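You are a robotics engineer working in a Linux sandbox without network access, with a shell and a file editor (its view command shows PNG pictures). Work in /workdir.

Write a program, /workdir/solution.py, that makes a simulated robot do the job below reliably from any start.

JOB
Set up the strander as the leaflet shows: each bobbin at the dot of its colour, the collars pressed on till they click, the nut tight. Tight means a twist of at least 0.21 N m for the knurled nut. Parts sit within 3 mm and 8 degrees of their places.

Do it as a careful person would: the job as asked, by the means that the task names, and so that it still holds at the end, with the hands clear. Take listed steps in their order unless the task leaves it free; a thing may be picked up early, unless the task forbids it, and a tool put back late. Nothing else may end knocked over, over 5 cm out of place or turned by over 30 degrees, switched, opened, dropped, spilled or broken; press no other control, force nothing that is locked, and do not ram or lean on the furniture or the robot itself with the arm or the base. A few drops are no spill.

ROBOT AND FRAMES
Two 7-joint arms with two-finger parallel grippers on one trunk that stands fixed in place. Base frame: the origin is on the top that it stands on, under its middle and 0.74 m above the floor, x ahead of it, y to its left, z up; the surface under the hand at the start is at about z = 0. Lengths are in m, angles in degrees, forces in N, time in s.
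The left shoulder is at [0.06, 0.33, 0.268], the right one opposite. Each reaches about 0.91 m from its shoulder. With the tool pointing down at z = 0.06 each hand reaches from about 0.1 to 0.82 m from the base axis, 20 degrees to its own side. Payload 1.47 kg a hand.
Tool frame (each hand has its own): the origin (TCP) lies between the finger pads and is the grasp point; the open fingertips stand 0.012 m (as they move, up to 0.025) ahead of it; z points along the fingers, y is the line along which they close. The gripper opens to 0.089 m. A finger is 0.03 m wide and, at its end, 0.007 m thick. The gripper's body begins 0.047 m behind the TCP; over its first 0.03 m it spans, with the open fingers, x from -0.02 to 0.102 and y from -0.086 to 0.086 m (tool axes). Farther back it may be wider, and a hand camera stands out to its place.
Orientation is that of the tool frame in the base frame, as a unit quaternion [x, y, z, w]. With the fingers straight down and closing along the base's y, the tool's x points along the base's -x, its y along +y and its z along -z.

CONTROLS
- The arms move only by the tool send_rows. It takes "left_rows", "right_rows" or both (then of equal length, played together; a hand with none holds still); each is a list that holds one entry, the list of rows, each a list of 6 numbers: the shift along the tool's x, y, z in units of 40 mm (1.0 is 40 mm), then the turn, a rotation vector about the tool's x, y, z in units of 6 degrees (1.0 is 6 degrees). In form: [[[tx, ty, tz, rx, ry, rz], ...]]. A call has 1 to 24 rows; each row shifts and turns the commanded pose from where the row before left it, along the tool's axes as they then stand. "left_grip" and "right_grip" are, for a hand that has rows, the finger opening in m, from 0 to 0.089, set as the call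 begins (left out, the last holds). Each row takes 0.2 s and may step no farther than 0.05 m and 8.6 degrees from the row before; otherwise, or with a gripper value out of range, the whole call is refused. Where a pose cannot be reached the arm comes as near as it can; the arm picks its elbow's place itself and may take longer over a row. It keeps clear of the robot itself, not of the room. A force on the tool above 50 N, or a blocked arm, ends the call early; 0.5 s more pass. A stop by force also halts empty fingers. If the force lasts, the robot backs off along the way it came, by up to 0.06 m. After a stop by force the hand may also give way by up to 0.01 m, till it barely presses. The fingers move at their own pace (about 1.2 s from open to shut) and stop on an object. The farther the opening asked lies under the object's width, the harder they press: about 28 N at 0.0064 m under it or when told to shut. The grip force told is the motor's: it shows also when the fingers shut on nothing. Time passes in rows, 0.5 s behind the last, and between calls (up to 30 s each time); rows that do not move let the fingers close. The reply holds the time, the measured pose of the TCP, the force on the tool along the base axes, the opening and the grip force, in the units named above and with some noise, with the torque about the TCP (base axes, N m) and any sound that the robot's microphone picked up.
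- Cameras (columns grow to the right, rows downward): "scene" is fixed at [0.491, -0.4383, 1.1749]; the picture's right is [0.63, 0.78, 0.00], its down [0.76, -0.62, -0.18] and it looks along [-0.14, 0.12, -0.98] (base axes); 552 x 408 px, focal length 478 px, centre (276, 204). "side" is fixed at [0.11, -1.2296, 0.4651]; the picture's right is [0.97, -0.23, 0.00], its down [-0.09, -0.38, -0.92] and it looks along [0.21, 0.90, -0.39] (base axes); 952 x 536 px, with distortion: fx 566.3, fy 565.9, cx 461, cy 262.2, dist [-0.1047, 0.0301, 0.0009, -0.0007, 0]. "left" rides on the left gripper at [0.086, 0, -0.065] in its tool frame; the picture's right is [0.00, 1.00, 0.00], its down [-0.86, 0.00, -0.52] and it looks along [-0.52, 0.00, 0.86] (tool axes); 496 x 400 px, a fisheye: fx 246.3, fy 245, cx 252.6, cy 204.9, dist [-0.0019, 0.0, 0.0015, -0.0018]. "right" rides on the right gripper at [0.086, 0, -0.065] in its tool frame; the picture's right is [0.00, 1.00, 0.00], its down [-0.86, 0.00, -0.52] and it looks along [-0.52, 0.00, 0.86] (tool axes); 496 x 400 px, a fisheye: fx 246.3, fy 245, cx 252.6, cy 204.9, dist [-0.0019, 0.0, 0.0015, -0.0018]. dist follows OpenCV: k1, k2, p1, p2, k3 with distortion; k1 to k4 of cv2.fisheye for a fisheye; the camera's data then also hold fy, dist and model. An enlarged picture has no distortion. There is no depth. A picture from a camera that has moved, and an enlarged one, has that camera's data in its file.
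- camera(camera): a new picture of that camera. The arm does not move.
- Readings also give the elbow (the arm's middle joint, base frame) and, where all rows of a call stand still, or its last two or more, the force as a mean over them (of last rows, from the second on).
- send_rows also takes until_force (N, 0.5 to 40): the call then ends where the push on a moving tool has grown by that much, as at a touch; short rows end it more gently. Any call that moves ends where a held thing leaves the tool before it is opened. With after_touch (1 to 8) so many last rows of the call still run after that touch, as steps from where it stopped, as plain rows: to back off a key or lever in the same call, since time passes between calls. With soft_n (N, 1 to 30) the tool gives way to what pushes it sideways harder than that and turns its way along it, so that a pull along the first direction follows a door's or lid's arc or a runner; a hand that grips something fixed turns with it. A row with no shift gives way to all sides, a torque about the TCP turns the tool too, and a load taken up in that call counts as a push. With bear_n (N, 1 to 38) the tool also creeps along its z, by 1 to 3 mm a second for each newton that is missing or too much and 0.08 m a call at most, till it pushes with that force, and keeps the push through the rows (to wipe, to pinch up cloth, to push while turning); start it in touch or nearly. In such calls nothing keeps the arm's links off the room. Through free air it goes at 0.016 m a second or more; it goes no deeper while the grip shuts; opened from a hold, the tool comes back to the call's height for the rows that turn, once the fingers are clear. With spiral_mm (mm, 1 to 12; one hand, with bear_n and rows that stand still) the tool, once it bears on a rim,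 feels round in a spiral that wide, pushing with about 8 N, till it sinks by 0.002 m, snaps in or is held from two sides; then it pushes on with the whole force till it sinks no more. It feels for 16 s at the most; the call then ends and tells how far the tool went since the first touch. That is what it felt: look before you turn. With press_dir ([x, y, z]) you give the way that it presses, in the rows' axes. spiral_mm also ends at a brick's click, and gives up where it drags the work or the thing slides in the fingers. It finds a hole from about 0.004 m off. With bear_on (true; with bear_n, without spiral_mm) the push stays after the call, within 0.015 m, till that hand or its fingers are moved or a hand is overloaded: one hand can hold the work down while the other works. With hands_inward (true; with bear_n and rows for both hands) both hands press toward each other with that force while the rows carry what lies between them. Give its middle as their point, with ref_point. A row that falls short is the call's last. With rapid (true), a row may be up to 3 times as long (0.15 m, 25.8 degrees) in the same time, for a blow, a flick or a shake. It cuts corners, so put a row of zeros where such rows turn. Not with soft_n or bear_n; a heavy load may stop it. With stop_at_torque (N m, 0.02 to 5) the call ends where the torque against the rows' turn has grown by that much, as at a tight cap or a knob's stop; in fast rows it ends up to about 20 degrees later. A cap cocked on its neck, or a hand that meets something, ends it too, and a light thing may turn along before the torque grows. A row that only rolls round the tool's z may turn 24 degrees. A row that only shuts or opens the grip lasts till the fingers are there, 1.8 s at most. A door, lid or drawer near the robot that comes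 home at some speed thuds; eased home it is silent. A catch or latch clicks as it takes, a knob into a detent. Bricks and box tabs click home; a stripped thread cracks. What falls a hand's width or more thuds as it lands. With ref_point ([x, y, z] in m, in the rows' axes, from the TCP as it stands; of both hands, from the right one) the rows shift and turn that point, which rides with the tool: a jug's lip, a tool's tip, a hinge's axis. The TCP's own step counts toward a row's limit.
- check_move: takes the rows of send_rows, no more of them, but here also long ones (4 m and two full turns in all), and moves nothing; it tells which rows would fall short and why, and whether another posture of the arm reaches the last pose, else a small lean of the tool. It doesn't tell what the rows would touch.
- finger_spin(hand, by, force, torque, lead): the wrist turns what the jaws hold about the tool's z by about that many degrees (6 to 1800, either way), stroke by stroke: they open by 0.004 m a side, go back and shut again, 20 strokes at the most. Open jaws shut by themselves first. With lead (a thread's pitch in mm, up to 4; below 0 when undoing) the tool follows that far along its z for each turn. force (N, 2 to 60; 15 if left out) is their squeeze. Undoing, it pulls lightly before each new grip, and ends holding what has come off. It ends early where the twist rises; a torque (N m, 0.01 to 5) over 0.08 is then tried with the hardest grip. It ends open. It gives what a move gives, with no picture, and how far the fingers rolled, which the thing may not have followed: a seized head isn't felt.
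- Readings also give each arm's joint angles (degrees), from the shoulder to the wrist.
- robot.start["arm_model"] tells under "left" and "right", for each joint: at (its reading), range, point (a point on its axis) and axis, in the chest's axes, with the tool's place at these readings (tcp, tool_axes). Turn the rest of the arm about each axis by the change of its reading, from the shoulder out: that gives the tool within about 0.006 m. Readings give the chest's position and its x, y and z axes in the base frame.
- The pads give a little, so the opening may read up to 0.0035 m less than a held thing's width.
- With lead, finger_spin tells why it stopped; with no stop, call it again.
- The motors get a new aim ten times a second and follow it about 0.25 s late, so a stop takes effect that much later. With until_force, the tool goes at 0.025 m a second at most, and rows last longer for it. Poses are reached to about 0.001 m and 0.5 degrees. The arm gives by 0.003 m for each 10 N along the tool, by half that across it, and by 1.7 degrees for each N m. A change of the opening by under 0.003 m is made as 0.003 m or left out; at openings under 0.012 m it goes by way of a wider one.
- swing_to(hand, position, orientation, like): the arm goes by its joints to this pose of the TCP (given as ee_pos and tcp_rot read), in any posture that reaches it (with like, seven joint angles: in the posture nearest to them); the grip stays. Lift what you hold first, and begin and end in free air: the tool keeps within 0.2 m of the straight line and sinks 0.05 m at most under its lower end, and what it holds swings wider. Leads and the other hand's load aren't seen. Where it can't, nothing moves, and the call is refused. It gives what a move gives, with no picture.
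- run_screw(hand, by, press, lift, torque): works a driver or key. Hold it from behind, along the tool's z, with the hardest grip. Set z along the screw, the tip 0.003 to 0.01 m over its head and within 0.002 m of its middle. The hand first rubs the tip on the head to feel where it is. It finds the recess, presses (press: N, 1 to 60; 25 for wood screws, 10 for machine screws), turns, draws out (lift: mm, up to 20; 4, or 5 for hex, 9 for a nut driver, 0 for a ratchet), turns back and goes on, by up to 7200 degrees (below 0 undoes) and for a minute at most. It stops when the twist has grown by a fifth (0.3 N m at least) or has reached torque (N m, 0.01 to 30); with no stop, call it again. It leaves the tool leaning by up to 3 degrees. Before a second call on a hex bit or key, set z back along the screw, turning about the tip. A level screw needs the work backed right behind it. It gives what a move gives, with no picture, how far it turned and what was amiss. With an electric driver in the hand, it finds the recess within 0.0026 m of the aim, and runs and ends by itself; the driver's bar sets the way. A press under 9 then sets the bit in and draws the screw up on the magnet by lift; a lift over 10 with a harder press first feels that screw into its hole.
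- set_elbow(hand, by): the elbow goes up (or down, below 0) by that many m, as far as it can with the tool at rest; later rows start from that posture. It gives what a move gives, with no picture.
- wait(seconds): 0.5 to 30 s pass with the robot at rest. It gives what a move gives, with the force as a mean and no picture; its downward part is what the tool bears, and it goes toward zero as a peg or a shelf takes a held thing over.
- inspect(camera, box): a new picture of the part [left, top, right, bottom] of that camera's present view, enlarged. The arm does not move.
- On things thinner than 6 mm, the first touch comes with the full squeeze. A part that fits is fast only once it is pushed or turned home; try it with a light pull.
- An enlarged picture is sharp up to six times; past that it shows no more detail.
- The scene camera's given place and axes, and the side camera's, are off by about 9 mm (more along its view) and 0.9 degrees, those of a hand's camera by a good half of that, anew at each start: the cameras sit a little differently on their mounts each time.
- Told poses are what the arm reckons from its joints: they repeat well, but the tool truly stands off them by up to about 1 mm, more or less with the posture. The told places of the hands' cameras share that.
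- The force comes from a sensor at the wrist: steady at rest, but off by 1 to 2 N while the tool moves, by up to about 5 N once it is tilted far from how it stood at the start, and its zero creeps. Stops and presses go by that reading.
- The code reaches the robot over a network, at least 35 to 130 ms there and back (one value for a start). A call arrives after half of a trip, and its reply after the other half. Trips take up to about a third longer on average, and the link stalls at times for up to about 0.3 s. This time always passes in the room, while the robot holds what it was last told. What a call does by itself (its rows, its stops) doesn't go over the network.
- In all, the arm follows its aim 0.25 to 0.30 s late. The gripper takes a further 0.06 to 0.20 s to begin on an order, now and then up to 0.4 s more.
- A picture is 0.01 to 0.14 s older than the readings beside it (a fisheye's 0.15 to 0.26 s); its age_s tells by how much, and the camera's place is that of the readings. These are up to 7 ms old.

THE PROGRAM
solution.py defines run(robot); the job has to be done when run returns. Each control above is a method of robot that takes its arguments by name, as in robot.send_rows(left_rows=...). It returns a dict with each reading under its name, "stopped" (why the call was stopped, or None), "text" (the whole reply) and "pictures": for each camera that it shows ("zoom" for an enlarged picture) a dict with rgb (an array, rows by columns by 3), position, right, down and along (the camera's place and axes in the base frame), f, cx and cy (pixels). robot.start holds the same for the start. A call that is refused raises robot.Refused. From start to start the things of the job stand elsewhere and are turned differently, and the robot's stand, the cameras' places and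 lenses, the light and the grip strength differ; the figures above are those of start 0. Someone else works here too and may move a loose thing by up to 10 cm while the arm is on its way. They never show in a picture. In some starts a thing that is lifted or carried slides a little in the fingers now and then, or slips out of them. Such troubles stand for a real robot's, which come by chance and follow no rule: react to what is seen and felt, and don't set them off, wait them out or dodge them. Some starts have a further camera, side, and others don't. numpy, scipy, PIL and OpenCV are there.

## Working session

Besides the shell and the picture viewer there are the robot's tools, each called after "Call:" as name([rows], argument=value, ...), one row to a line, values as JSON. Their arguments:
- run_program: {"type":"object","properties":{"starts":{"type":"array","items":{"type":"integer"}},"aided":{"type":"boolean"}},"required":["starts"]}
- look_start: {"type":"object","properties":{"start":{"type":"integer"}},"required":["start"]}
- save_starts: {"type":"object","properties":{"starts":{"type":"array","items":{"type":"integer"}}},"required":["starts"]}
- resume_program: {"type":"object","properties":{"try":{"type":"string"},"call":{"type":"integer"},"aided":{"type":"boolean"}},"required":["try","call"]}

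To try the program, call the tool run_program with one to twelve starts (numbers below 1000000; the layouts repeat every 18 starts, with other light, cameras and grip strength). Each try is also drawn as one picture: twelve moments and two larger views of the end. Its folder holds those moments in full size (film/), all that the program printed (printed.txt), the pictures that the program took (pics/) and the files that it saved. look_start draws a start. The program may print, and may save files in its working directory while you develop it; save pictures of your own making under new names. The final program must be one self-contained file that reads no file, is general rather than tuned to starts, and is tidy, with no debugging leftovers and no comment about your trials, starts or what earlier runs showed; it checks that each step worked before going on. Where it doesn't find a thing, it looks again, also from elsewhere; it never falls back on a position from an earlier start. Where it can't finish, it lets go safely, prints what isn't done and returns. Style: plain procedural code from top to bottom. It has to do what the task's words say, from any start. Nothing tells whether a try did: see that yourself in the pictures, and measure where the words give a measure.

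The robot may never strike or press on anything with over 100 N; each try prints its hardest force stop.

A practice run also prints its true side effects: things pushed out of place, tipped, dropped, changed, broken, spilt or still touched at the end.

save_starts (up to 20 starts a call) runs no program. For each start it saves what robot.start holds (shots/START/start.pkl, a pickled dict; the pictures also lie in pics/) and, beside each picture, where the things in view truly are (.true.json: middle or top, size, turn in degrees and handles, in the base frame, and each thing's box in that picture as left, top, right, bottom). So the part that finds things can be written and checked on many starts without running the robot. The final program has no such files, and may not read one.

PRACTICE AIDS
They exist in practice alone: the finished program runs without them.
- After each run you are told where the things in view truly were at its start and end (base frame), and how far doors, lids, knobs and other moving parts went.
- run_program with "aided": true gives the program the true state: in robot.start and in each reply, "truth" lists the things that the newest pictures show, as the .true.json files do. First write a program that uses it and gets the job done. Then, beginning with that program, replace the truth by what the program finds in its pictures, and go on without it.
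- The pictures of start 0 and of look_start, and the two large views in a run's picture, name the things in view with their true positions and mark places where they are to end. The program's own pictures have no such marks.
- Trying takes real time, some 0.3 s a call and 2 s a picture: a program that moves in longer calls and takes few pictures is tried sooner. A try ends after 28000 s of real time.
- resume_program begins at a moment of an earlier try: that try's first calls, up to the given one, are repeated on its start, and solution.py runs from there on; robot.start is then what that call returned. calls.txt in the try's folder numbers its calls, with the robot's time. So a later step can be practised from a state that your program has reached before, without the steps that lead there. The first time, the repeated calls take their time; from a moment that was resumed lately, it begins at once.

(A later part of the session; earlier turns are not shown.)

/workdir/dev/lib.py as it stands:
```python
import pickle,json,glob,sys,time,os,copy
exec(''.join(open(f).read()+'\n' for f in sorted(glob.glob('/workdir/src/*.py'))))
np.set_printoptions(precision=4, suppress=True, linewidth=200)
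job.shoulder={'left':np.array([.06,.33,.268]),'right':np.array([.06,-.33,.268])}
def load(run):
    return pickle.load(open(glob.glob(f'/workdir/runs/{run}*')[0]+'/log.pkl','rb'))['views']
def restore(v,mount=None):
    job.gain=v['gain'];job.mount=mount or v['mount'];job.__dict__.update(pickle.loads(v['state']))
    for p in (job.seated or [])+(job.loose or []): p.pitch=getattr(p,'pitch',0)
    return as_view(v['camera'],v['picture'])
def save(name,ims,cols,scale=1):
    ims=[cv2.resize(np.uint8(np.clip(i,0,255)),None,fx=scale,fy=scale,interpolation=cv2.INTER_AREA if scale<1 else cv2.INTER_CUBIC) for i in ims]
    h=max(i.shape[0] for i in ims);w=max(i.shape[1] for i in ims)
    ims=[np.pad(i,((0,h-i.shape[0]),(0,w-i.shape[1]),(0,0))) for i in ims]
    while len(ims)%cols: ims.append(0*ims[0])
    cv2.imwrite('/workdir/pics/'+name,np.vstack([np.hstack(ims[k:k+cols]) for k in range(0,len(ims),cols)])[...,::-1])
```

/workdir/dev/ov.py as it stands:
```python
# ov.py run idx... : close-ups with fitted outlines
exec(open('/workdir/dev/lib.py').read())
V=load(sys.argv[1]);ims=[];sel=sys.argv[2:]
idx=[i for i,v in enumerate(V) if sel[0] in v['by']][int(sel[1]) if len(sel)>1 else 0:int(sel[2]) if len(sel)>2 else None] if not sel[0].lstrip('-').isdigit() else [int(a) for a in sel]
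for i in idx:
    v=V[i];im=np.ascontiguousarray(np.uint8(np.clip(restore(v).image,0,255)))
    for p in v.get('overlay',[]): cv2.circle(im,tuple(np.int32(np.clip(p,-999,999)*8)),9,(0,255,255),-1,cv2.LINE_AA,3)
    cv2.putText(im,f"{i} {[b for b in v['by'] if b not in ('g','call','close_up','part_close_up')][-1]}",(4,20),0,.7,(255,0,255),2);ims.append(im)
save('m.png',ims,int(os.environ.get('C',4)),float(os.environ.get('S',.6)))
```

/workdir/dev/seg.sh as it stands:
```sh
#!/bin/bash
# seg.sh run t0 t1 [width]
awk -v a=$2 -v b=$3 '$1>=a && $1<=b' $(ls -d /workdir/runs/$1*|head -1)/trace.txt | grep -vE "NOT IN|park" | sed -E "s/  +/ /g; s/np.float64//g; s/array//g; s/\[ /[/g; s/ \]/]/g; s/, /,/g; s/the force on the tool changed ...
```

View /workdir/pics/m.png

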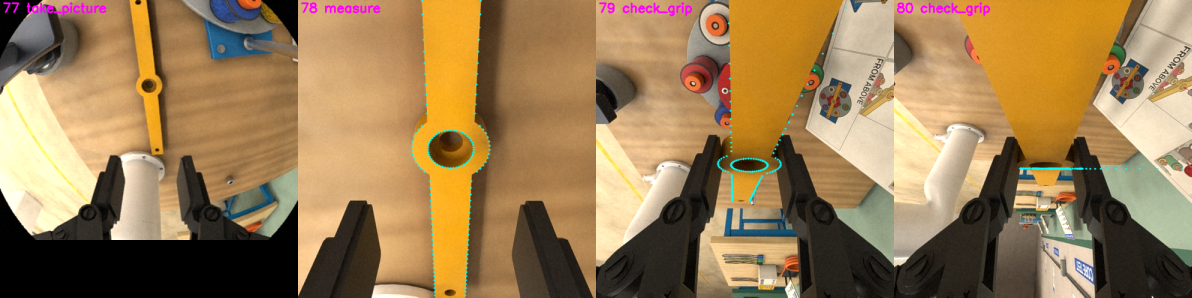

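```bash
cd /workdir; awk '/---- state 16/{f=1} f' runs/033_start219/trace.txt | head -50 | cut -c1-250
```

```text
1170.5 ---- state 16 die
1174.8    send_ r 17  [ 0.5536  0.0033  0.2766 54.0016  0.2062] F [-0.9, -0.3, 0.1] w 0.0516 J [59, 28, -34, 77, 16, 80, -29] 
1176.0    set_e r  {'by': 0.15} [ 0.5538  0.0037  0.2764 54.0013  0.2562] F [-0.7, -0.3, -0.2] w 0.0516 J [51, 26, -23, 77, 10, 79, -26] ['right hand out of reach, approached as far as the arm can: row 1']
1180.1    send_ r 17  [ 0.6114 -0.3221  0.298  15.742   0.2426] F [-0.7, -0.3, 0.1] w 0.0516 J [30, 17, -35, 87, 10, 79, -22] 
1184.1    send_ r 17  [  0.4877  -0.6012   0.3195 -22.4845   0.1577] F [-0.6, -0.4, -0.2] w 0.0516 J [12, 8, -48, 96, 6, 79, -14] 
1187.9    send_ r 16  [  0.266   -0.7458   0.3395 -58.3095   0.0327] F [-0.8, -0.1, -0.2] w 0.0516 J [4, -7, -64, 102, -6, 81, 0] 
1191.7    send_ r 16  [  0.0246  -0.7506   0.359  265.38     0.0777] F [-0.7, -0.3, -0.2] w 0.0516 J [-20, -26, -59, 106, -22, 88, 19] 
1192.9    set_e r  {'by': 0.15} [  0.0249  -0.7506   0.3587 265.3799  -0.0842] F [-0.7, -0.3, 0.2] w 0.0516 J [-41, -16, -46, 107, -12, 85, 10] ['right hand out of reach, approached as far as the arm can: row 1']
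1193.7    send_ r 1  [  0.0247  -0.7506   0.359  265.218   -0.0068] F [-0.7, -0.3, 0.1] w 0.0516 J [-40, -16, -46, 107, -12, 85, 10] 
1194.5    send_ r 1  [  0.024   -0.7484   0.3599 265.38     0.0777] F [-0.8, -0.5, -0.1] w 0.0516 J [-41, -17, -46, 107, -12, 85, 10] 
1194.5 park right
1197.8    send_ l 13  [ 0.2745  0.6935  0.3157 92.2688 -0.0032] F [0.7, 0.2, 0.2] w 0.0416 J [-40, -12, -18, 115, -4, 77, 36] 
1200.9    send_ l 12  [ 0.445   0.5025  0.2679 90.      0.1621] F [0.8, -0.1, -0.1] w 0.0416 J [-26, -10, 1, 122, 0, 69, 66] 
1201.7    send_ l 1  [ 0.4456  0.5029  0.2646 89.919   0.162 ] F [0.7, 0.4, 0.3] w 0.0416 J [-26, -10, 1, 122, 0, 68, 66] 
1202.7   picture 77 camera left
1202.7 look_at (array([0.4442, 0.5007, 0.    ]), 0)
1202.7 strays_in ('die', [[0.26, 0.369, 0.012]])
1202.7 park right
1206.6    send_ l 14  [ 0.2625  0.3691  0.2323 -0.2076 10.3262] F [0.6, -0.1, 0.0] w 0.0416 J [-3, -72, -8, 166, -6, 76, -5] 
1207.5    set_e l  {'by': 0.15} [ 0.2627  0.3693  0.2327 -0.1039 10.2124] F [0.8, 0.1, -0.1] w 0.0416 J [-3, -71, -8, 165, -6, 76, -5] ['left hand out of reach, approached as far as the arm can: row 1']
1208.7    send_ l 3  [ 0.2633  0.3697  0.1516 -0.1041 10.0982] F [0.3, 0.0, 0.2] w 0.0416 J [-5, -72, -10, 179, -9, 63, -6] 
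1209.8   picture 78 inspect left
1209.8 pose_in ('die', 'sure 0.40', array([0.2621, 0.3757, 0.012 ]), 90, 34, 'TRUE', [])
1209.8 park right
1215.2    send_ l 11  [ 0.2056  0.3672  0.1503 67.3787  5.2152] F [0.7, 0.4, 0.2] w 0.0416 J [-18, -85, 12, 180, 8, 82, 50] 
1217.8    send_ l 10  [  0.2446   0.3863   0.1502 134.9714   0.1316] F [0.4, 0.2, 0.1] w 0.0416 J [-42, -66, 26, 172, 25, 72, 96] 
1218.8    set_e l  {'by': 0.15} [  0.2444   0.3861   0.15   134.7162  -0.0175] F [0.3, -0.1, 0.1] w 0.0416 J [-32, -62, 16, 173, 15, 69, 105] ['left hand out of reach, approached as far as the arm can: row 1']
1219.6    send_ l 1  [  0.2444   0.3862   0.1501 134.7158   0.1323] F [0.5, 0.1, 0.0] w 0.0416 J [-32, -63, 16, 173, 15, 69, 105] 
1220.7   picture 79 inspect left
1220.7 pose_in ('die', 'sure 0.53', array([0.2632, 0.3657, 0.012 ]), 90, 28, 'TRUE', [])
1220.7 park right
1225.8    send_ l 2  [  0.2444   0.3862   0.1501 134.7158   0.1323] F [0.5, 0.2, 0.4] w 0.0416 J [-32, -63, 16, 173, 15, 69, 105] 
1226.8    set_e l  {'by': 0.15} [  0.2443   0.3865   0.1492 134.7162  -0.0175] F [0.2, 0.3, 0.3] w 0.0416 J [-24, -61, 8, 173, 7, 67, 112] ['left hand out of reach, approached as far as the arm can: row 1']
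1227.6    send_ l 1  [  0.2444   0.3866   0.1494 134.7158   0.1323] F [0.3, 0.3, 0.2] w 0.0416 J [-24, -61, 8, 173, 7, 67, 112] 
1228.7   picture 80 inspect left
1228.7 pose_in ('die', 'sure 0.55', array([0.2635, 0.366 , 0.012 ]), 90, 28, 'TRUE', [])
1228.7 park right
1234.8    send_ l 10  [ 0.207   0.3659  0.1502 74.9457  5.1779] F [0.7, 0.4, -0.2] w 0.0416 J [-5, -83, -1, 180, -6, 81, 70] 
1237.2    send_ l 9  [ 0.2666  0.367   0.1618 14.8728 10.1724] F [0.9, 0.8, 0.1] w 0.0416 J [8, -73, -19, 176, -23, 67, 23] 
1238.2    set_e l  {'by': 0.15} [ 0.2665  0.3674  0.1614 15.1039 10.1647] F [0.5, 0.2, 0.4] w 0.0416 J [3, -72, -14, 177, -17, 65, 19] ['left hand out of reach, approached as far as the arm can: row 1']
1239.0    send_ l 1  [ 0.2663  0.3669  0.152  15.1039 10.1647] F [0.6, 0.1, 0.5] w 0.0416 J [3, -72, -15, 178, -18, 64, 19] 
1240.1   picture 81 inspect left
1240.1 pose_in ('die', 'sure 0.51', array([0.2595, 0.368 , 0.012 ]), 90, 23, 'TRUE', [])
1240.1 park right
1245.0    send_ l 1  [ 0.2658  0.3665  0.1616 15.1024 10.2779] F [0.4, 0.1, 0.2] w 0.0416 J [4, -72, -14, 177, -17, 66, 19] 
1247.9    send_ l 11  [ 0.2059  0.3632  0.1509 82.3655  5.2071] F [0.9, 0.3, 0.3] w 0.0416 J [-11, -82, 7, 179, 2, 81, 72] 
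1250.5    send_ l 10  [  0.2436   0.3786   0.1498 149.7311  -0.1107] F [0.7, 0.2, 0.2] w 0.0416 J [-32, -64, 18, 173, 17, 70, 120] 
1251.4    set_e l  {'by': 0.15} [  0.2432   0.3786   0.1496 149.6205  -0.1106] F [0.4, 0.1, 0.3] w 0.0416 J [-27, -63, 13, 174, 12, 69, 124] ['left hand out of reach, approached as far as the arm can: row 1']
1252.2    send_ l 1  [  0.2433   0.3787   0.1498 149.6205  -0.0806] F [0.7, 0.0, 0.2] w 0.0416 J [-27, -63, 13, 174, 12, 69, 124] 
1253.3   picture 82 inspect left
```

```bash
cd /workdir; grep -n "state\|SETBACK\|plan\|slide_out\|find \|set_down\|pose_in\|strays" runs/033_start227/trace.txt | sed -n '/state 11/,$p' | cut -c1-220 | head -90
```

```text
635: 758.4 ---- state 11 collar
636: 758.4 plan ('collar', array([ 0.2009, -0.382 ,  0.    ]), 'right', 'cost 4.0', array([300., -10.]), 'to', array([ 0.4125, -0.2499,  0.091 ]))
643: 764.4 find ('collar', array([ 0.2003, -0.3819,  0.    ]), 0)
644: 764.4 plan ('collar', array([ 0.2003, -0.3819,  0.    ]), 'right', 'cost 4.0', array([300., -10.]), 'to', array([ 0.4125, -0.2499,  0.091 ]))
659: 781.0 SETBACK in mount the right hand was stopped in row 7 (right hand): the held thing left the tool; the commanded pose is now the measured one
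668: 787.5 strays_in ('collar', [[0.214, -0.351, 0.0], [0.282, -0.257, 0.038]])
674: 794.0 pose_in ('collar', 'sure 0.47', array([ 0.2142, -0.3509,  0.    ]), 90, 175, 'TRUE', [])
681: 803.3 pose_in ('collar', 'sure 0.76', array([ 0.2137, -0.351 ,  0.    ]), 90, -4, 'TRUE', [])
683: 803.3 ---- state 12 collar
695: 817.3 pose_in ('collar', 'sure 0.47', array([ 0.2139, -0.351 ,  0.    ]), 90, 175, 'TRUE', [])
700: 824.5 pose_in ('collar', 'sure 0.76', array([ 0.2137, -0.3508, -0.    ]), 90, 176, 'TRUE', [])
701: 824.5 find ('collar', array([ 0.2137, -0.3508, -0.    ]), 90)
702: 824.5 plan_righting ('collar', array([ 0.2137, -0.3508, -0.    ]), 90, 176, 'left', 'cost inf', array([ 0., 50.]), 'to', None)
722: 854.0 slide_out 
734: 864.6 pose_in ('collar', 'sure 0.19', array([ 0.2138, -0.4409, -0.    ]), 90, -1, 'TRUE', [])
735: 864.6 plan ('collar', array([ 0.3657, -0.4278,  0.    ]), 'right', 'cost 6.2', array([270., -10.]), 'to', array([ 0.4125, -0.2499,  0.091 ]))
748: 882.0 pose_in ('collar', 'sure 0.72', array([ 0.3652, -0.4274,  0.    ]), 0, 0, 'TRUE', [])
749: 882.0 find ('collar', array([ 0.3652, -0.4274,  0.    ]), 0)
750: 882.0 plan ('collar', array([ 0.3652, -0.4274,  0.    ]), 'right', 'cost 6.2', array([90., 10.]), 'to', array([ 0.4125, -0.2499,  0.091 ]))
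794: 926.1 ---- state 13 collar
801: 932.6 strays_in ('collar', [])
808: 942.2 strays_in ('collar', [])
815: 949.9 strays_in ('collar', [[0.212, -0.363, 0.0]])
821: 956.4 pose_in ('collar', 'sure 0.65', array([ 0.2132, -0.3622,  0.    ]), 90, -5, 'TRUE', [])
826: 962.4 pose_in ('collar', 'sure 0.60', array([ 0.2131, -0.3619,  0.    ]), 90, -4, 'TRUE', [])
827: 962.4 find ('collar', array([ 0.2131, -0.3619,  0.    ]), 90)
828: 962.4 plan_righting ('collar', array([ 0.2131, -0.3619,  0.    ]), 90, -4, 'left', 'cost inf', array([ 0., 50.]), 'to', None)
847: 991.7 slide_out 
857:1000.2 pose_in ('collar', 'sure 0.18', array([ 0.2139, -0.4521,  0.    ]), 90, 61, 'TRUE', [])
865:1009.1 strays_in ('collar', [[0.213, -0.372, 0.0], [0.281, -0.258, 0.038]])
870:1013.5 pose_in ('collar', 'sure 0.66', array([ 0.2127, -0.3713,  0.    ]), 90, -4, 'TRUE', [])
875:1019.8 pose_in ('collar', 'sure 0.63', array([ 0.2127, -0.3715,  0.    ]), 90, -4, 'TRUE', [])
876:1019.8 find ('collar', array([ 0.2127, -0.3715,  0.    ]), 90)
877:1019.8 plan_righting ('collar', array([ 0.2127, -0.3715,  0.    ]), 90, -4, 'left', 'cost inf', array([ 0., 50.]), 'to', None)
895:1047.1 slide_out 
905:1055.5 pose_in ('collar', 'sure 0.18', array([ 0.2109, -0.4319,  0.    ]), 90, 93, 'TRUE', [])
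913:1064.4 strays_in ('collar', [[0.211, -0.379, 0.0], [0.281, -0.257, 0.038]])
919:1069.5 pose_in ('collar', 'sure 0.64', array([ 0.2121, -0.3812, -0.    ]), 90, 177, 'TRUE', [])
927:1082.1 pose_in ('collar', 'sure 0.69', array([ 0.2116, -0.381 , -0.    ]), 90, 176, 'TRUE', [])
928:1082.1 find ('collar', array([ 0.2116, -0.381 , -0.    ]), 90)
929:1082.1 plan_righting ('collar', array([ 0.2116, -0.381 , -0.    ]), 90, 176, 'left', 'cost inf', array([ 0., 50.]), 'to', None)
946:1106.3 slide_out 
959:1118.2 pose_in ('collar', 'sure 0.19', array([ 0.2114, -0.4416,  0.    ]), 90, 144, 'TRUE', [])
967:1127.3 strays_in ('collar', [[0.212, -0.391, 0.0]])
974:1136.2 pose_in ('collar', 'sure 0.66', array([ 0.2114, -0.3901, -0.    ]), 90, -2, 'TRUE', [])
980:1144.1 pose_in ('collar', 'sure 0.68', array([ 0.2114, -0.3902,  0.    ]), 90, -2, 'TRUE', [])
981:1144.1 find ('collar', array([ 0.2114, -0.3902,  0.    ]), 90)
982:1144.1 plan_righting ('collar', array([ 0.2114, -0.3902,  0.    ]), 90, -2, 'left', 'cost inf', array([ 0., 50.]), 'to', None)
993:1164.8 slide_out 
999:1171.0 pose_in ('collar', 'sure 0.17', array([ 0.2099, -0.4506,  0.    ]), 90, 87, 'TRUE', [])
1007:1179.1 strays_in ('collar', [[0.211, -0.398, 0.0], [0.281, -0.258, 0.038]])
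1012:1183.4 pose_in ('collar', 'sure 0.62', array([ 0.2115, -0.3996,  0.    ]), 90, 177, 'TRUE', [])
1020:1197.5 pose_in ('collar', 'sure 0.68', array([ 0.2108, -0.3995,  0.    ]), 90, -2, 'TRUE', [])
1021:1197.5 find ('collar', array([ 0.2108, -0.3995,  0.    ]), 90)
1022:1197.5 plan_righting ('collar', array([ 0.2108, -0.3995,  0.    ]), 90, -2, 'left', 'cost inf', array([ 0., 50.]), 'to', None)
1035:1221.1 slide_out 
1041:1226.5 pose_in ('collar', 'sure 0.32', array([ 0.2093, -0.4328,  0.    ]), 0, 0, 'TRUE', [])
1048:1236.8 pose_in ('collar', 'sure 0.33', array([ 0.2093, -0.4212,  0.    ]), 90, 175, 'TRUE', [])
1054:1243.6 pose_in ('collar', 'sure 0.36', array([ 0.2089, -0.4277,  0.    ]), 90, -2, 'TRUE', [])
1062:1259.7 pose_in ('collar', 'sure 0.32', array([ 0.2119, -0.4165,  0.    ]), 90, 97, 'TRUE', [])
1070:1268.6 strays_in ('collar', [[0.211, -0.412, 0.0]])
1077:1277.4 pose_in ('collar', 'sure 0.67', array([ 0.2112, -0.4087,  0.    ]), 90, -3, 'TRUE', [])
1083:1283.9 pose_in ('collar', 'sure 0.65', array([ 0.2113, -0.4089, -0.    ]), 90, -3, 'TRUE', [])
1084:1283.9 find ('collar', array([ 0.2113, -0.4089, -0.    ]), 90)
1085:1283.9 plan_righting ('collar', array([ 0.2113, -0.4089, -0.    ]), 90, -3, 'right', 'cost 8.9', array([ 0., 80.]), 'to', (array([ 0.2 , -0.45,  0.  ]), 90, 330.0))
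1107:1314.3 set_down ('collar', 90)
1108:1314.3 SETBACK in mount the collar does not come within reach
1110:1314.3 ---- state 14 collar
1126:1332.9 pose_in ('collar', 'sure 0.68', array([ 0.1979, -0.4499,  0.    ]), 90, 150, 'TRUE', [])
1127:1332.9 find ('collar', array([ 0.1979, -0.4499,  0.    ]), 90)
1128:1332.9 plan_righting ('collar', array([ 0.1979, -0.4499,  0.    ]), 90, 330, 'right', 'cost 1.7', array([ 0., 58.]), 'to', (array([ 0.25, -0.5 ,  0.  ]), 0, 30.0))
1151:1365.3 SETBACK in set_down the right elbow hangs too low
1152:1365.3 SETBACK in mount the right elbow hangs too low
1166:1380.5 set_down ('collar', 90)
1168:1380.5 ---- state 15 collar
1195:1409.9 pose_in ('collar', 'sure 0.70', array([ 0.2006, -0.4992,  0.    ]), 90, 180, 'TRUE', [])
1196:1409.9 find ('collar', array([ 0.2006, -0.4992,  0.    ]), 90)
1197:1409.9 plan_righting ('collar', array([ 0.2006, -0.4992,  0.    ]), 90, 360, 'right', 'cost 1.9', array([ 0., 65.]), 'to', (array([ 0.25, -0.55,  0.  ]), 0, 0.0))
1226:1446.4 set_down ('collar', 0)
1227:1446.4 plan ('collar', array([ 0.25, -0.55,  0.  ]), 'right', 'cost 1.6', array([15.,  0.]), 'to', array([ 0.369, -0.174,  0.091]))
1247:1463.5 pose_in ('collar', 'sure 0.77', array([ 0.2516, -0.5511,  0.    ]), 0, 0, 'TRUE', [])
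1248:1463.5 find ('collar', array([ 0.2516, -0.5511,  0.    ]), 0)
1249:1463.5 plan ('collar', array([ 0.2516, -0.5511,  0.    ]), 'right', 'cost 3.3', array([0., 0.]), 'to', array([ 0.369, -0.174,  0.091]))
1293:1513.3 SETBACK in press_home the collar does not click
1294:1513.3 SETBACK in mount the collar does not click
1296:1513.3 ---- state 16 collar
1317:1532.0 SETBACK in press_home the collar does not click
1318:1532.0 SETBACK in mount the collar does not click
1320:1532.0 ---- state 17 collar
1341:1550.5 SETBACK in press_home the collar does not click
```

```bash
cd /workdir; dev/seg.sh 033_start227 824 855 230; echo ......; dev/seg.sh 033_start227 1345 1381 230; echo .....; dev/seg.sh 033_start227 1485 1533 230
```

```text
 824.5 picture 71 inspect right
 824.5 pose_in ('collar','sure 0.76',([0.2137,-0.3508,-0.]),90,176,'TRUE',[])
 824.5 find ('collar',([0.2137,-0.3508,-0.]),90)
 824.5 plan_righting ('collar',([0.2137,-0.3508,-0.]),90,176,'left','cost inf',([0.,50.]),'to',None)
 832.2 send_ r 1 {'right_grip': 0.0} [0.2257 -0.3301 0.1374 59.9019 0.1414] F [0.3,-0.4,0.0] w 0.0 
 833.5 send_ r 3 [0.2109 -0.3331 0.138 47.3394 -4.3526] F [0.3,-0.3,-0.1] w 0.0 
 834.7 send_ r 3 [0.1913 -0.3361 0.1377 27.531 -11.0761] F [0.5,-0.1,0.0] w 0.0 
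 835.9 send_ r 3 [0.1778 -0.3385 0.1383 7.7714 -17.2987] F [0.7,-0.1,-0.1] w 0.0 
 837.1 send_ r 3 [0.1706 -0.3406 0.1877 -11.825 -23.6687] F [1.1,-0.1,-0.1] w 0.0 
 838.3 send_ r 3 [0.1719 -0.3433 0.1926 -31.2764 -30.4742] F [0.6,0.1,-0.6] w 0.0 
 839.7 send_ r 4 [0.1811 -0.3474 0.1169 -51.0887 -36.9665] F [0.9,-0.2,-0.9] w 0.0 
 840.7 send_ r 2 [0.1906 -0.3515 0.1094 -63.924 -41.1691] F [0.6,-0.5,-0.8] w 0.0 
 841.7 send_ r 2 [0.2021 -0.3552 0.1064 -77.1096 -45.7061] F [0.5,-0.3,-1.6] w 0.0 
 842.7 send_ r 2 [0.2131 -0.3599 0.1028 -89.9657 -50.0876] F [0.1,-0.8,-1.4] w 0.0 
 843.5 send_ r 1 [0.2133 -0.3599 0.1008 -89.858 -50.0486] F [0.2,-0.6,-1.5] w 0.0 
 844.3 send_ r 1 [0.2127 -0.3598 0.0705 -89.8236 -50.1222] F [0.0,-0.5,-1.6] w 0.0 
 845.1 send_ r 1 [0.2145 -0.3594 0.0718 -89.8479 -49.8328] F [0.5,-0.7,-1.4] w 0.0 
 845.9 send_ r 1 [0.2138 -0.3604 0.0705 269.5987 -50.1216] F [0.4,-0.5,-1.3] w 0.0 
 848.4 send_ r 9 {'until_force': 5,'soft_n': 2} [0.2141 -0.3602 0.0503 269.5987 -50.1216] F [0.6,-0.8,0.4] w 0.0 ["row 9 (right hand): TOUCH
 848.4 lower -0.8 mm
 853.0 send_ r 20 {'bear_n': 5} [0.2135 -0.4502 0.03 269.5641 -49.3238] F [0.7,0.2,1.7] w 0.0 
 854.0 send_ r 2 [0.2131 -0.45 0.1008 269.4907 -49.867] F [0.3,-0.7,-1.3] w 0.0 
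 854.0 slide_out 
......
1345.4 send_ r 1 [0.2145 -0.4596 0.0961 -30.4164 -31.9045] F [0.9,-0.1,-0.4] w 0.0335 
1346.5 picture 109 inspect right
1346.5 measure ('collar',([0.3,-1. ,0.]),(329.9),0.66)
1347.4 send_ r 1 [0.2156 -0.4604 0.096 -30.4164 -31.9045] F [1.0,0.0,-0.6] w 0.0335 
1350.9 send_ r 14 {'until_force': 6} [0.2158 -0.4607 0.031 -30.4164 -31.9045] F [0.9,0.2,-0.5] w 0.0335 
1352.8 send_ r 1 {'right_grip': 0.016} [0.2157 -0.4607 0.0309 -30.4164 -31.9045] F [0.9,0.0,-0.5] w 0.0237 
1353.8 send_ r 2 [0.2159 -0.4606 0.0959 -30.4387 -32.0397] F [0.8,0.2,-0.9] w 0.0237 
1353.8 take ('collar',([-0.0189,-0.0002,0.028 ,0.1104,58.096]))
1355.2 send_ r 3 [0.2192 -0.467 0.1019 -22.8793 -20.7023] F [0.8,-0.2,-0.7] w 0.0237 
1356.4 send_ r 3 [0.2233 -0.4753 0.1088 -11.2449 -3.899] F [0.0,-0.1,-0.4] w 0.0237 
1357.3 set_e r {'by': 0.15} [0.2232 -0.4753 0.1088 -11.2483 -4.0242] F [0.1,-0.1,-0.4] w 0.0237 ['right hand out of reach,approached as far as the arm can: row 1']
1358.5 send_ r 3 [0.2269 -0.4846 0.1106 -0.1138 13.3259] F [-0.3,-0.4,-0.3] w 0.0237 
1359.7 set_e r {'by': 0.15} [0.2268 -0.4846 0.1104 -0.2278 13.0981] F [-0.1,-0.4,-0.5] w 0.0237 ['right hand out of reach,approached as far as the arm can: row 1']
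1361.0 send_ r 2 [0.2285 -0.4911 0.1109 7.539 24.4306] F [-1.0,-0.7,-0.3] w 0.0237 
1361.9 set_e r {'by': 0.15} [0.2287 -0.491 0.1107 7.5163 24.3115] F [-0.4,-0.6,-0.6] w 0.0237 ['right hand out of reach,approached as far as the arm can: row 1']
1362.9 send_ r 2 [0.2309 -0.498 0.1096 14.5267 35.5763] F [-0.9,-0.7,-0.7] w 0.0237 
1365.3 set_e r {'by': 0.15} [0.2309 -0.4978 0.1096 14.9735 35.5935] F [-0.8,-0.8,-0.7] w 0.0237 ['right hand out of reach,approached as far as the arm can: row 1']
1365.3 SETBACK in set_down the right elbow hangs too low
1365.3 SETBACK in mount the right elbow hangs too low
1367.6 send_ r 3 [0.2285 -0.4974 0.1106 12.0868 22.2789] F [-0.3,-0.7,-0.4] w 0.0237 
1369.2 set_e r {'by': 0.15} [0.2287 -0.4975 0.1106 12.0692 22.0434] F [-0.6,-0.5,-0.8] w 0.0237 ['right hand out of reach,approached as far as the arm can: row 1']
1370.2 send_ r 2 [0.2275 -0.4986 0.1105 9.0009 8.5439] F [-0.1,-0.4,-0.5] w 0.0237 
1371.2 send_ r 2 [0.225 -0.499 0.1087 5.9543 -4.9209] F [0.5,-0.4,-0.3] w 0.0237 
1372.2 send_ r 2 [0.2233 -0.4994 0.1039 3.1276 -18.3017] F [0.6,0.0,-0.5] w 0.0237 
1373.1 set_e r {'by': 0.15} [0.2234 -0.4993 0.104 3.2412 -18.1881] F [0.7,-0.1,-0.4] w 0.0237 ['right hand out of reach,approached as far as the arm can: row 1']
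1374.1 send_ r 2 [0.2214 -0.5005 0.0967 0.2203 -32.0481] F [1.1,-0.1,-0.4] w 0.0237 
1374.9 send_ r 1 [0.2208 -0.5 0.0956 0.2202 -31.9064] F [0.9,0.3,-0.4] w 0.0237 
1376.0 send_ r 2 [0.2209 -0.5002 0.0502 0.0786 -31.9064] F [1.1,0.2,-0.3] w 0.0237 
1378.3 send_ r 9 {'until_force': 5,'soft_n': 2} [0.2206 -0.4999 0.0306 0.0786 -31.9064] F [1.3,0.4,0.5] w 0.0237 ["row 9 (right hand): TOUCH
1378.3 lower -0.3 mm
1379.5 send_ r 1 {'right_grip': 0.034} [0.2206 -0.4998 0.0306 0.0786 -31.9064] F [1.1,0.2,-0.3] w 0.0335 
1380.5 send_ r 2 [0.2202 -0.4993 0.096 0.2205 -31.686] F [0.9,-0.3,0.0] w 0.0335 
1380.5 set_down ('collar',90)
1380.5 recover 
1380.5 ---- state 15 collar
.....
1486.2 send_ r 12 [0.3694 -0.1725 0.1832 14.7037 -0.4252] F [0.0,-0.2,-0.6] w 0.0237 
1487.6 set_e r {'by': 0.15} [0.3692 -0.1727 0.1834 14.7037 -0.4252] F [-0.1,-0.2,-0.3] w 0.0237 ['right hand out of reach,approached as far as the arm can: row 1']
1488.5 send_ r 1 [0.3691 -0.1727 0.1546 14.705 -0.4692] F [-0.2,0.1,-0.2] w 0.0237 
1489.6 picture 116 inspect right
1489.6 check_grip ('collar',([-0.6,0.3,-0.6,0.]),0.8,[])
1490.6 send_ r 1 [0.369 -0.1729 0.1547 14.705 -0.4692] F [0.1,-0.2,-0.1] w 0.0237 
1491.4 send_ r 1 [0.3697 -0.1734 0.1401 14.705 -0.4692] F [0.2,-0.3,-0.2] w 0.0237 
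1492.2 send_ r 1 [0.3685 -0.174 0.1402 15.174 -0.0985] F [0.0,-0.2,-0.3] w 0.0237 
1494.5 send_ r 8 {'until_force': 5,'soft_n': 2} [0.3694 -0.1742 0.1203 15.174 -0.0985] F [1.0,0.3,0.6] w 0.0237 ["row 8 (right hand): TOUCH
1494.5 lower -0.7 mm
1495.7 send_ r 1 {'right_grip': 0.034} [0.3694 -0.1743 0.1202 15.174 -0.0985] F [0.3,-0.1,-0.1] w 0.0341 
1496.5 send_ r 1 [0.3697 -0.174 0.1555 15.288 0.1441] F [0.4,0.1,0.2] w 0.0341 
1497.5 picture 117 inspect right
1497.5 measure ('collar',([-0.2,-0.3,-0.9]),(15.0),0.92)
1497.5 is_seated ('collar',np.True_)
1499.3 send_ r 1 {'right_grip': 0.0} [0.3693 -0.1742 0.1549 15.174 -0.0833] F [-0.1,-0.1,-0.2] w 0.0 
1500.2 send_ r 1 [0.3693 -0.1743 0.1911 15.1742 0.0303] F [0.0,-0.2,-0.2] w 0.0 
1502.0 send_ r 6 [0.3688 -0.1739 0.153 -14.8184 0.] F [-0.2,-0.1,-0.1] w 0.0 
1502.9 set_e r {'by': 0.15} [0.3689 -0.174 0.1526 -14.8184 0.] F [0.1,-0.2,-0.2] w 0.0 ['right hand out of reach,approached as far as the arm can: row 1']
1503.7 send_ r 1 [0.3688 -0.174 0.1526 -14.8184 0.] F [0.2,-0.2,-0.2] w 0.0 
1504.5 send_ r 1 [0.3686 -0.1737 0.1361 -14.8184 -0.1136] F [0.1,-0.1,-0.5] w 0.0 
1505.7 send_ r 3 {'bear_n': 10} [0.3697 -0.1737 0.1311 -14.9319 0.1136] F [-5.4,-3.5,17.9] w 0.0 
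1506.9 send_ r 3 {'bear_n': 18} [0.3697 -0.1738 0.1311 -14.8181 0.2124] F [-3.9,-1.9,16.9] w 0.0 
1508.1 send_ r 3 {'bear_n': 25} [0.3696 -0.1738 0.131 -14.8181 0.2124] F [-7.0,-1.9,25.4] w 0.0 
1509.3 send_ r 3 {'bear_n': 30} [0.3696 -0.1738 0.131 -14.8173 0.4248] F [-6.9,-2.8,30.7] w 0.0 
1510.5 send_ r 3 {'bear_n': 34} [0.3696 -0.1736 0.131 -14.8191 0.4839] F [-6.8,-4.5,36.3] w 0.0 
1511.7 send_ r 3 {'bear_n': 38} [0.3695 -0.1737 0.131 -14.8178 0.6816] F [-6.2,-2.1,38.8] w 0.0 
1512.5 send_ r 1 [0.363 -0.1768 0.1324 -14.8184 0.0148] F [0.1,-0.2,-0.1] w 0.0 
1513.3 send_ r 1 [0.3695 -0.1737 0.152 -14.8196 0.4987] F [-0.1,-0.1,-0.5] w 0.0 
1513.3 SETBACK in press_home the collar does not click
1513.3 SETBACK in mount the collar does not click
1513.3 recover 
1513.3 ---- state 16 collar
1514.5 send_ r 2 [0.3693 -0.1735 0.1937 -14.8192 0.5975] F [0.5,0.1,-0.2] w 0.0 
1515.9 send_ r 4 [0.4026 -0.1826 0.2341 -15.1739 -0.0531] F [0.3,-0.1,0.3] w 0.0 
1516.7 send_ r 1 [0.4023 -0.1824 0.234 -15.1739 -0.0531] F [0.1,-0.2,-0.2] w 0.0 
1517.7 picture 118 inspect right
1517.7 measure ('collar',([-0.4,0.1,-1.]),(15.0),0.96)
1517.7 is_seated ('collar',np.True_)
1518.8 send_ r 1 {'right_grip': 0.0} [0.4024 -0.1824 0.234 -15.1739 -0.0531] F [0.0,-0.1,-0.1] w 0.0 
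1520.3 send_ r 4 [0.3686 -0.1738 0.193 -15.1739 -0.0531] F [0.4,-0.1,-0.2] w 0.0 
1521.2 set_e r {'by': 0.15} [0.3687 -0.174 0.1931 -15.1739 -0.0531] F [0.1,-0.1,-0.1] w 0.0 ['right hand out of reach,approached as far as the arm can: row 1']
1522.2 send_ r 2 [0.3684 -0.1738 0.1523 -15.1739 -0.0531] F [-0.4,0.1,-0.1] w 0.0 
1523.0 send_ r 1 [0.3691 -0.1737 0.1366 -15.1739 -0.0531] F [0.2,0.2,0.2] w 0.0 
1524.2 send_ r 3 {'bear_n': 10} [0.3699 -0.1733 0.1312 -15.1744 0.0605] F [-4.7,-2.1,13.7] w 0.0 
1525.4 send_ r 3 {'bear_n': 18} [0.3697 -0.1736 0.1312 -15.1735 0.4393] F [-5.0,-2.3,19.3] w 0.0 
1526.6 send_ r 3 {'bear_n': 25} [0.3696 -0.1736 0.1312 -15.1727 0.5378] F [-5.0,-3.5,25.0] w 0.0 
1528.0 send_ r 3 {'bear_n': 30} [0.3696 -0.1737 0.1311 -15.1717 0.6363] F [-6.9,-3.4,31.0] w 0.0 
1529.2 send_ r 3 {'bear_n': 34} [0.3696 -0.1735 0.1311 -15.1736 0.6817] F [-6.3,-0.7,33.5] w 0.0 
1530.4 send_ r 3 {'bear_n': 38} [0.3695 -0.1735 0.1311 -15.1726 0.7802] F [-6.1,-1.8,38.9] w 0.0 
1531.2 send_ r 1 [0.3633 -0.1759 0.1318 -15.1745 0.0377] F [0.5,-0.2,0.1] w 0.0 
1532.0 send_ r 1 [0.369 -0.1737 0.1531 -15.1719 1.0074] F [0.1,-0.2,0.0] w 0.0 
1532.0 SETBACK in press_home the collar does not click
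1532.0 SETBACK in mount the collar does not click
1532.0 recover 
1532.0 ---- state 17 collar
```

```bash
cd /workdir; grep -n "look_at\|state\|plan \|picture 7[0-9]" runs/033_start219/trace.txt | cut -c1-170 | sed -n '1,12p;/state 12/,$p' | head -60; python3 dev/ov.py 033_start219 77 78 79 80
```

```text
90: 141.5 ---- state 1 red bobbin
91: 141.5 plan ('red bobbin', array([0.455 , 0.4485, 0.    ]), 'left', 'cost 0.5', array([15.,  0.]), 'to', array([0.2371, 0.2504, 0.04  ]))
106: 175.3 look_at (array([0.455 , 0.4485, 0.    ]), 16)
108: 175.3 plan ('red bobbin', array([0.4547, 0.4489, 0.    ]), 'left', 'cost 0.5', array([15.,  0.]), 'to', array([0.2371, 0.2504, 0.04  ]))
141: 209.8 ---- state 2 blue bobbin
142: 209.8 plan ('blue bobbin', array([0.1999, 0.4567, 0.    ]), 'left', 'cost 2.1', array([ 45., -10.]), 'to', array([0.281 , 0.1747, 0.04  ]))
148: 216.2 look_at (array([0.1999, 0.4567, 0.    ]), 15)
150: 216.2 plan ('blue bobbin', array([0.1973, 0.4572, 0.    ]), 'left', 'cost 2.1', array([ 45., -10.]), 'to', array([0.281 , 0.1747, 0.04  ]))
188: 255.5 ---- state 3 yellow bobbin
189: 255.5 plan ('yellow bobbin', array([0.338, 0.57 , 0.   ]), 'left', 'cost 0.7', array([45.,  0.]), 'to', array([0.3685, 0.1748, 0.04  ]))
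196: 265.3 look_at (array([0.338, 0.57 , 0.   ]), 14)
198: 265.3 plan ('yellow bobbin', array([0.3371, 0.5707, 0.    ]), 'left', 'cost 0.7', array([45.,  0.]), 'to', array([0.3685, 0.1748, 0.04  ]))
642: 735.8 ---- state 12 collar
643: 735.8 plan ('collar', array([0.2239, 0.1597, 0.    ]), 'left', 'cost 4.0', array([225., -10.]), 'to', array([0.3682, 0.3264, 0.091 ]))
648: 741.4 look_at (array([0.2239, 0.1597, 0.    ]), 5)
650: 741.4 plan ('collar', array([0.2234, 0.158 , 0.    ]), 'left', 'cost 2.5', array([225.,   0.]), 'to', array([0.3682, 0.3264, 0.091 ]))
691: 779.6 ---- state 13 plate
692: 779.6 plan ('plate', array([0.4576, 0.057 , 0.    ]), 'left', 'cost 0.7', array([330.,   0.]), 'to', array([0.3246, 0.2505, 0.125 ]))
697: 785.8 look_at (array([0.4576, 0.057 , 0.    ]), 3)
699: 785.8 plan ('plate', array([0.4632, 0.0574, 0.    ]), 'right', 'cost 0.7', array([15.,  0.]), 'to', array([0.3246, 0.2505, 0.125 ]))
738: 845.6 ---- state 14 nut
739: 845.6 plan ('nut', array([ 0.5522, -0.1212,  0.    ]), 'left', 'cost 0.7', array([315.,   0.]), 'to', array([0.3246, 0.2505, 0.1505]))
755: 888.3 look_at (array([ 0.5522, -0.1212,  0.    ]), 2)
757: 888.3 plan ('nut', array([ 0.552 , -0.1219,  0.    ]), 'left', 'cost 0.7', array([315.,   0.]), 'to', array([0.3246, 0.2505, 0.1505]))
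773: 913.3   picture 70 inspect left
783: 921.8   picture 71 inspect left
795:1098.9   picture 72 inspect left
801:1098.9 ---- state 15 bridge
802:1098.9 plan ('bridge', array([ 0.11 , -0.135,  0.   ]), 'right', 'cost 0.9', array([0., 0.]), 'to', array([0.3246, 0.2505, 0.185 ]))
820:1133.9   picture 73 camera right
821:1133.9 look_at (array([ 0.11 , -0.135,  0.   ]), 1)
823:1133.9 plan ('bridge', array([ 0.1067, -0.1365,  0.    ]), 'right', 'cost 1.0', array([0., 0.]), 'to', array([0.3246, 0.2505, 0.185 ]))
829:1140.0   picture 74 inspect right
842:1160.0   picture 75 inspect right
853:1170.5   picture 76 inspect right
858:1170.5 ---- state 16 die
872:1202.7   picture 77 camera left
873:1202.7 look_at (array([0.4442, 0.5007, 0.    ]), 0)
879:1209.8   picture 78 inspect left
886:1220.7   picture 79 inspect left
930:1279.0 ---- state 17 die
961:1321.5 ---- state 18 die
980:1333.0 ---- state 19 die
1014:1380.0 ---- state 20 die
1033:1391.6 ---- state 21 die
```

View /workdir/pics/m.png

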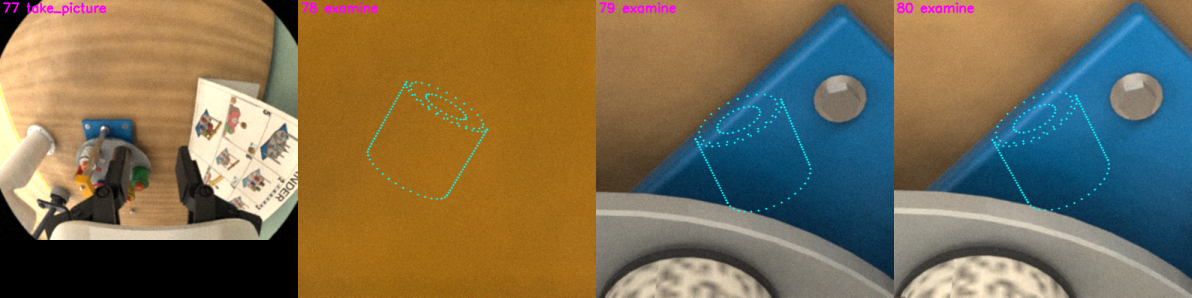

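```bash
cd /workdir; grep -n "bear_n" runs/033_start227/trace.txt | head -22 | cut -c1-230; sed -n 693,698p runs/033_start219/trace.txt | cut -c1-200; python3 dev/ov.py 033_start227 115 116 117 118; cp pics/m.png pics/m1.png; grep -n "picture" runs/033_start227/trace.txt | sed -n '60,68p'
```

```text
448: 589.9    send_ r 3 {'bear_n': 8, 'press_dir': [-0.002, -0.003, 1.0], 'spiral_mm': 4} [  0.2812  -0.1736   0.1219 -60.5116   0.4948] F [0.2, -0.5, 0.3] w 0.0237 J [15, -34, 23, 164, 16, 48, 84] ['the right tool went since the 
462: 602.0    send_ r 3 {'bear_n': 10, 'press_dir': [-0.003, 0.0, 1.0]} [  0.2818  -0.1738   0.1323 269.8379   0.1621] F [-5.0, -4.2, 12.9] w 0.0 J [14, -35, 23, 163, 16, 51, 112] 
463: 603.2    send_ r 3 {'bear_n': 18, 'press_dir': [-0.003, 0.0, 1.0]} [  0.2817  -0.1737   0.1322 269.8381   0.1619] F [-4.1, -6.7, 18.6] w 0.0 J [14, -35, 23, 163, 16, 51, 112] 
464: 604.4    send_ r 3 {'bear_n': 25, 'press_dir': [-0.003, 0.003, 1.0]} [  0.2816  -0.1742   0.1313 269.8379  -0.0005] F [-5.5, -7.0, 25.3] w 0.0 J [14, -35, 23, 163, 17, 51, 112] ['heard: snap']
514: 652.3    send_ r 3 {'bear_n': 10, 'press_dir': [0.004, 0.002, 1.0]} [  0.2373  -0.2491   0.1322 -59.9021  -0.0993] F [-7.0, -4.6, 15.1] w 0.0 J [16, -58, 10, 175, 10, 63, 77] 
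515: 653.5    send_ r 3 {'bear_n': 18, 'press_dir': [0.002, -0.001, 1.0]} [  0.2373  -0.2491   0.1322 -60.158   -0.0992] F [-7.4, -3.2, 18.7] w 0.0 J [16, -59, 10, 175, 10, 63, 77] 
516: 654.7    send_ r 3 {'bear_n': 25, 'press_dir': [0.002, -0.001, 1.0]} [  0.2368  -0.2495   0.1313 -60.1009  -0.0729] F [-6.0, -3.0, 23.9] w 0.0 J [16, -59, 10, 176, 10, 63, 77] ['heard: snap']
569: 702.7    send_ r 3 {'bear_n': 10, 'press_dir': [0.002, -0.002, 1.0]} [  0.2816  -0.3253   0.1321 -15.2876  -0.0831] F [-7.3, -1.3, 14.5] w 0.0 J [5, -48, -4, 171, -4, 57, 20] 
570: 703.9    send_ r 3 {'bear_n': 18, 'press_dir': [0.001, -0.004, 1.0]} [  0.2813  -0.3254   0.1321 -14.9312   0.3109] F [-4.8, -2.0, 17.5] w 0.0 J [5, -49, -4, 172, -4, 56, 19] 
571: 705.1    send_ r 3 {'bear_n': 25, 'press_dir': [-0.005, 0.005, 1.0]} [  0.281   -0.3253   0.1311 -14.9312   0.3109] F [-6.7, 1.8, 23.4] w 0.0 J [5, -49, -4, 172, -4, 56, 19] ['heard: snap']
626: 753.2    send_ r 3 {'bear_n': 10, 'press_dir': [0.0, -0.003, 1.0]} [  0.3687  -0.3255   0.1322 270.       0.    ] F [-7.5, 0.0, 15.4] w 0.0 J [-20, -25, 22, 157, 12, 48, 81] 
627: 754.4    send_ r 3 {'bear_n': 18, 'press_dir': [0.0, -0.003, 1.0]} [  0.3686  -0.3256   0.1321 -89.919    0.0001] F [-6.6, 0.5, 18.4] w 0.0 J [-20, -25, 22, 157, 12, 48, 81] 
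628: 755.6    send_ r 3 {'bear_n': 25, 'press_dir': [-0.0, 0.003, 1.0]} [  0.3685  -0.3256   0.132  -89.9188   0.0812] F [-6.9, 0.9, 23.8] w 0.0 J [-20, -26, 22, 157, 12, 47, 81] 
629: 756.8    send_ r 3 {'bear_n': 30, 'press_dir': [-0.001, 0.004, 1.0]} [  0.3679  -0.3256   0.1311 -89.9187   0.0813] F [-8.5, -0.9, 29.9] w 0.0 J [-20, -26, 22, 157, 12, 47, 81] ['heard: snap']
720: 853.0    send_ r 20 {'bear_n': 5, 'press_dir': [0.767, -0.002, 0.641]} [  0.2135  -0.4502   0.03   269.5641 -49.3238] F [0.7, 0.2, 1.7] w 0.0 J [-45, 12, -16, 149, 26, 68, 7] 
786: 922.1    send_ r 3 {'bear_n': 10, 'press_dir': [0.001, -0.004, 1.0]} [ 0.4124 -0.2494  0.1322 90.1626 -0.2435] F [-6.3, -1.5, 13.8] w 0.0 J [2, -13, 11, 147, 3, 45, -80] 
787: 923.3    send_ r 3 {'bear_n': 18, 'press_dir': [0.004, -0.004, 1.0]} [ 0.4126 -0.2494  0.1321 90.1621  0.1621] F [-6.6, -1.8, 19.5] w 0.0 J [2, -13, 11, 147, 3, 45, -80] 
788: 924.5    send_ r 3 {'bear_n': 25, 'press_dir': [-0.003, -0.0, 1.0]} [ 0.4123 -0.2494  0.1312 90.0805  0.2428] F [-5.8, -0.5, 21.9] w 0.0 J [2, -13, 11, 148, 4, 45, -80] ['heard: snap']
845: 990.7    send_ r 19 {'bear_n': 5, 'press_dir': [0.5, -0.0, 0.866]} [  0.2121  -0.45     0.0284 -75.3523 -30.1743] F [-0.3, 3.1, 4.4] w 0.0 J [-40, -4, -11, 161, 15, 52, 13] 
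893:1046.0    send_ r 14 {'bear_n': 5, 'press_dir': [0.643, 0.002, 0.766]} [  0.2143  -0.4354   0.0367 -74.9891 -39.8575] F [0.6, -0.2, -1.1] w 0.0 J [-45, 2, -6, 155, 18, 62, 10] 
944:1105.3    send_ r 14 {'bear_n': 5, 'press_dir': [0.502, 0.003, 0.865]} [  0.2118  -0.4397   0.0356 -74.7318 -30.152 ] F [0.2, 0.1, -0.9] w 0.0 J [-26, -8, -24, 163, 12, 52, 16] 
991:1163.8    send_ r 14 {'bear_n': 5, 'press_dir': [0.343, -0.002, 0.939]} [  0.2098  -0.4444   0.0344 -74.7095 -20.1432] F [0.4, 0.0, -0.7] w 0.0 J [-24, -18, -25, 170, 2, 44, 26] 
 779.6 park right
 784.0    send_ l 16  [  0.4437   0.065    0.1957 -29.907   -0.2215] F [0.0, 0.1, -0.1] w 0.0 J [25, 2, 10, 121, 0, 58, 5] 
 784.8    send_ l 1  [  0.4437   0.0655   0.1959 -30.0178  -0.1107] F [0.3, 0.2, 0.1] w 0.0 J [25, 1, 10, 121, 0, 58, 5] 
 785.8   picture 64 camera left
 785.8 look_at (array([0.4576, 0.057 , 0.    ]), 3)
 785.8 find ('plate', array([0.4632, 0.0574, 0.    ]), 0)
562: 696.8   picture 59 inspect right
584: 713.3   picture 60 camera right
593: 719.8   picture 61 inspect right
604: 734.6   picture 62 inspect right
617: 744.9   picture 63 inspect right
641: 764.4   picture 64 camera right
650: 771.1   picture 65 inspect right
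666: 787.5   picture 66 camera right
673: 794.0   picture 67 inspect right
```

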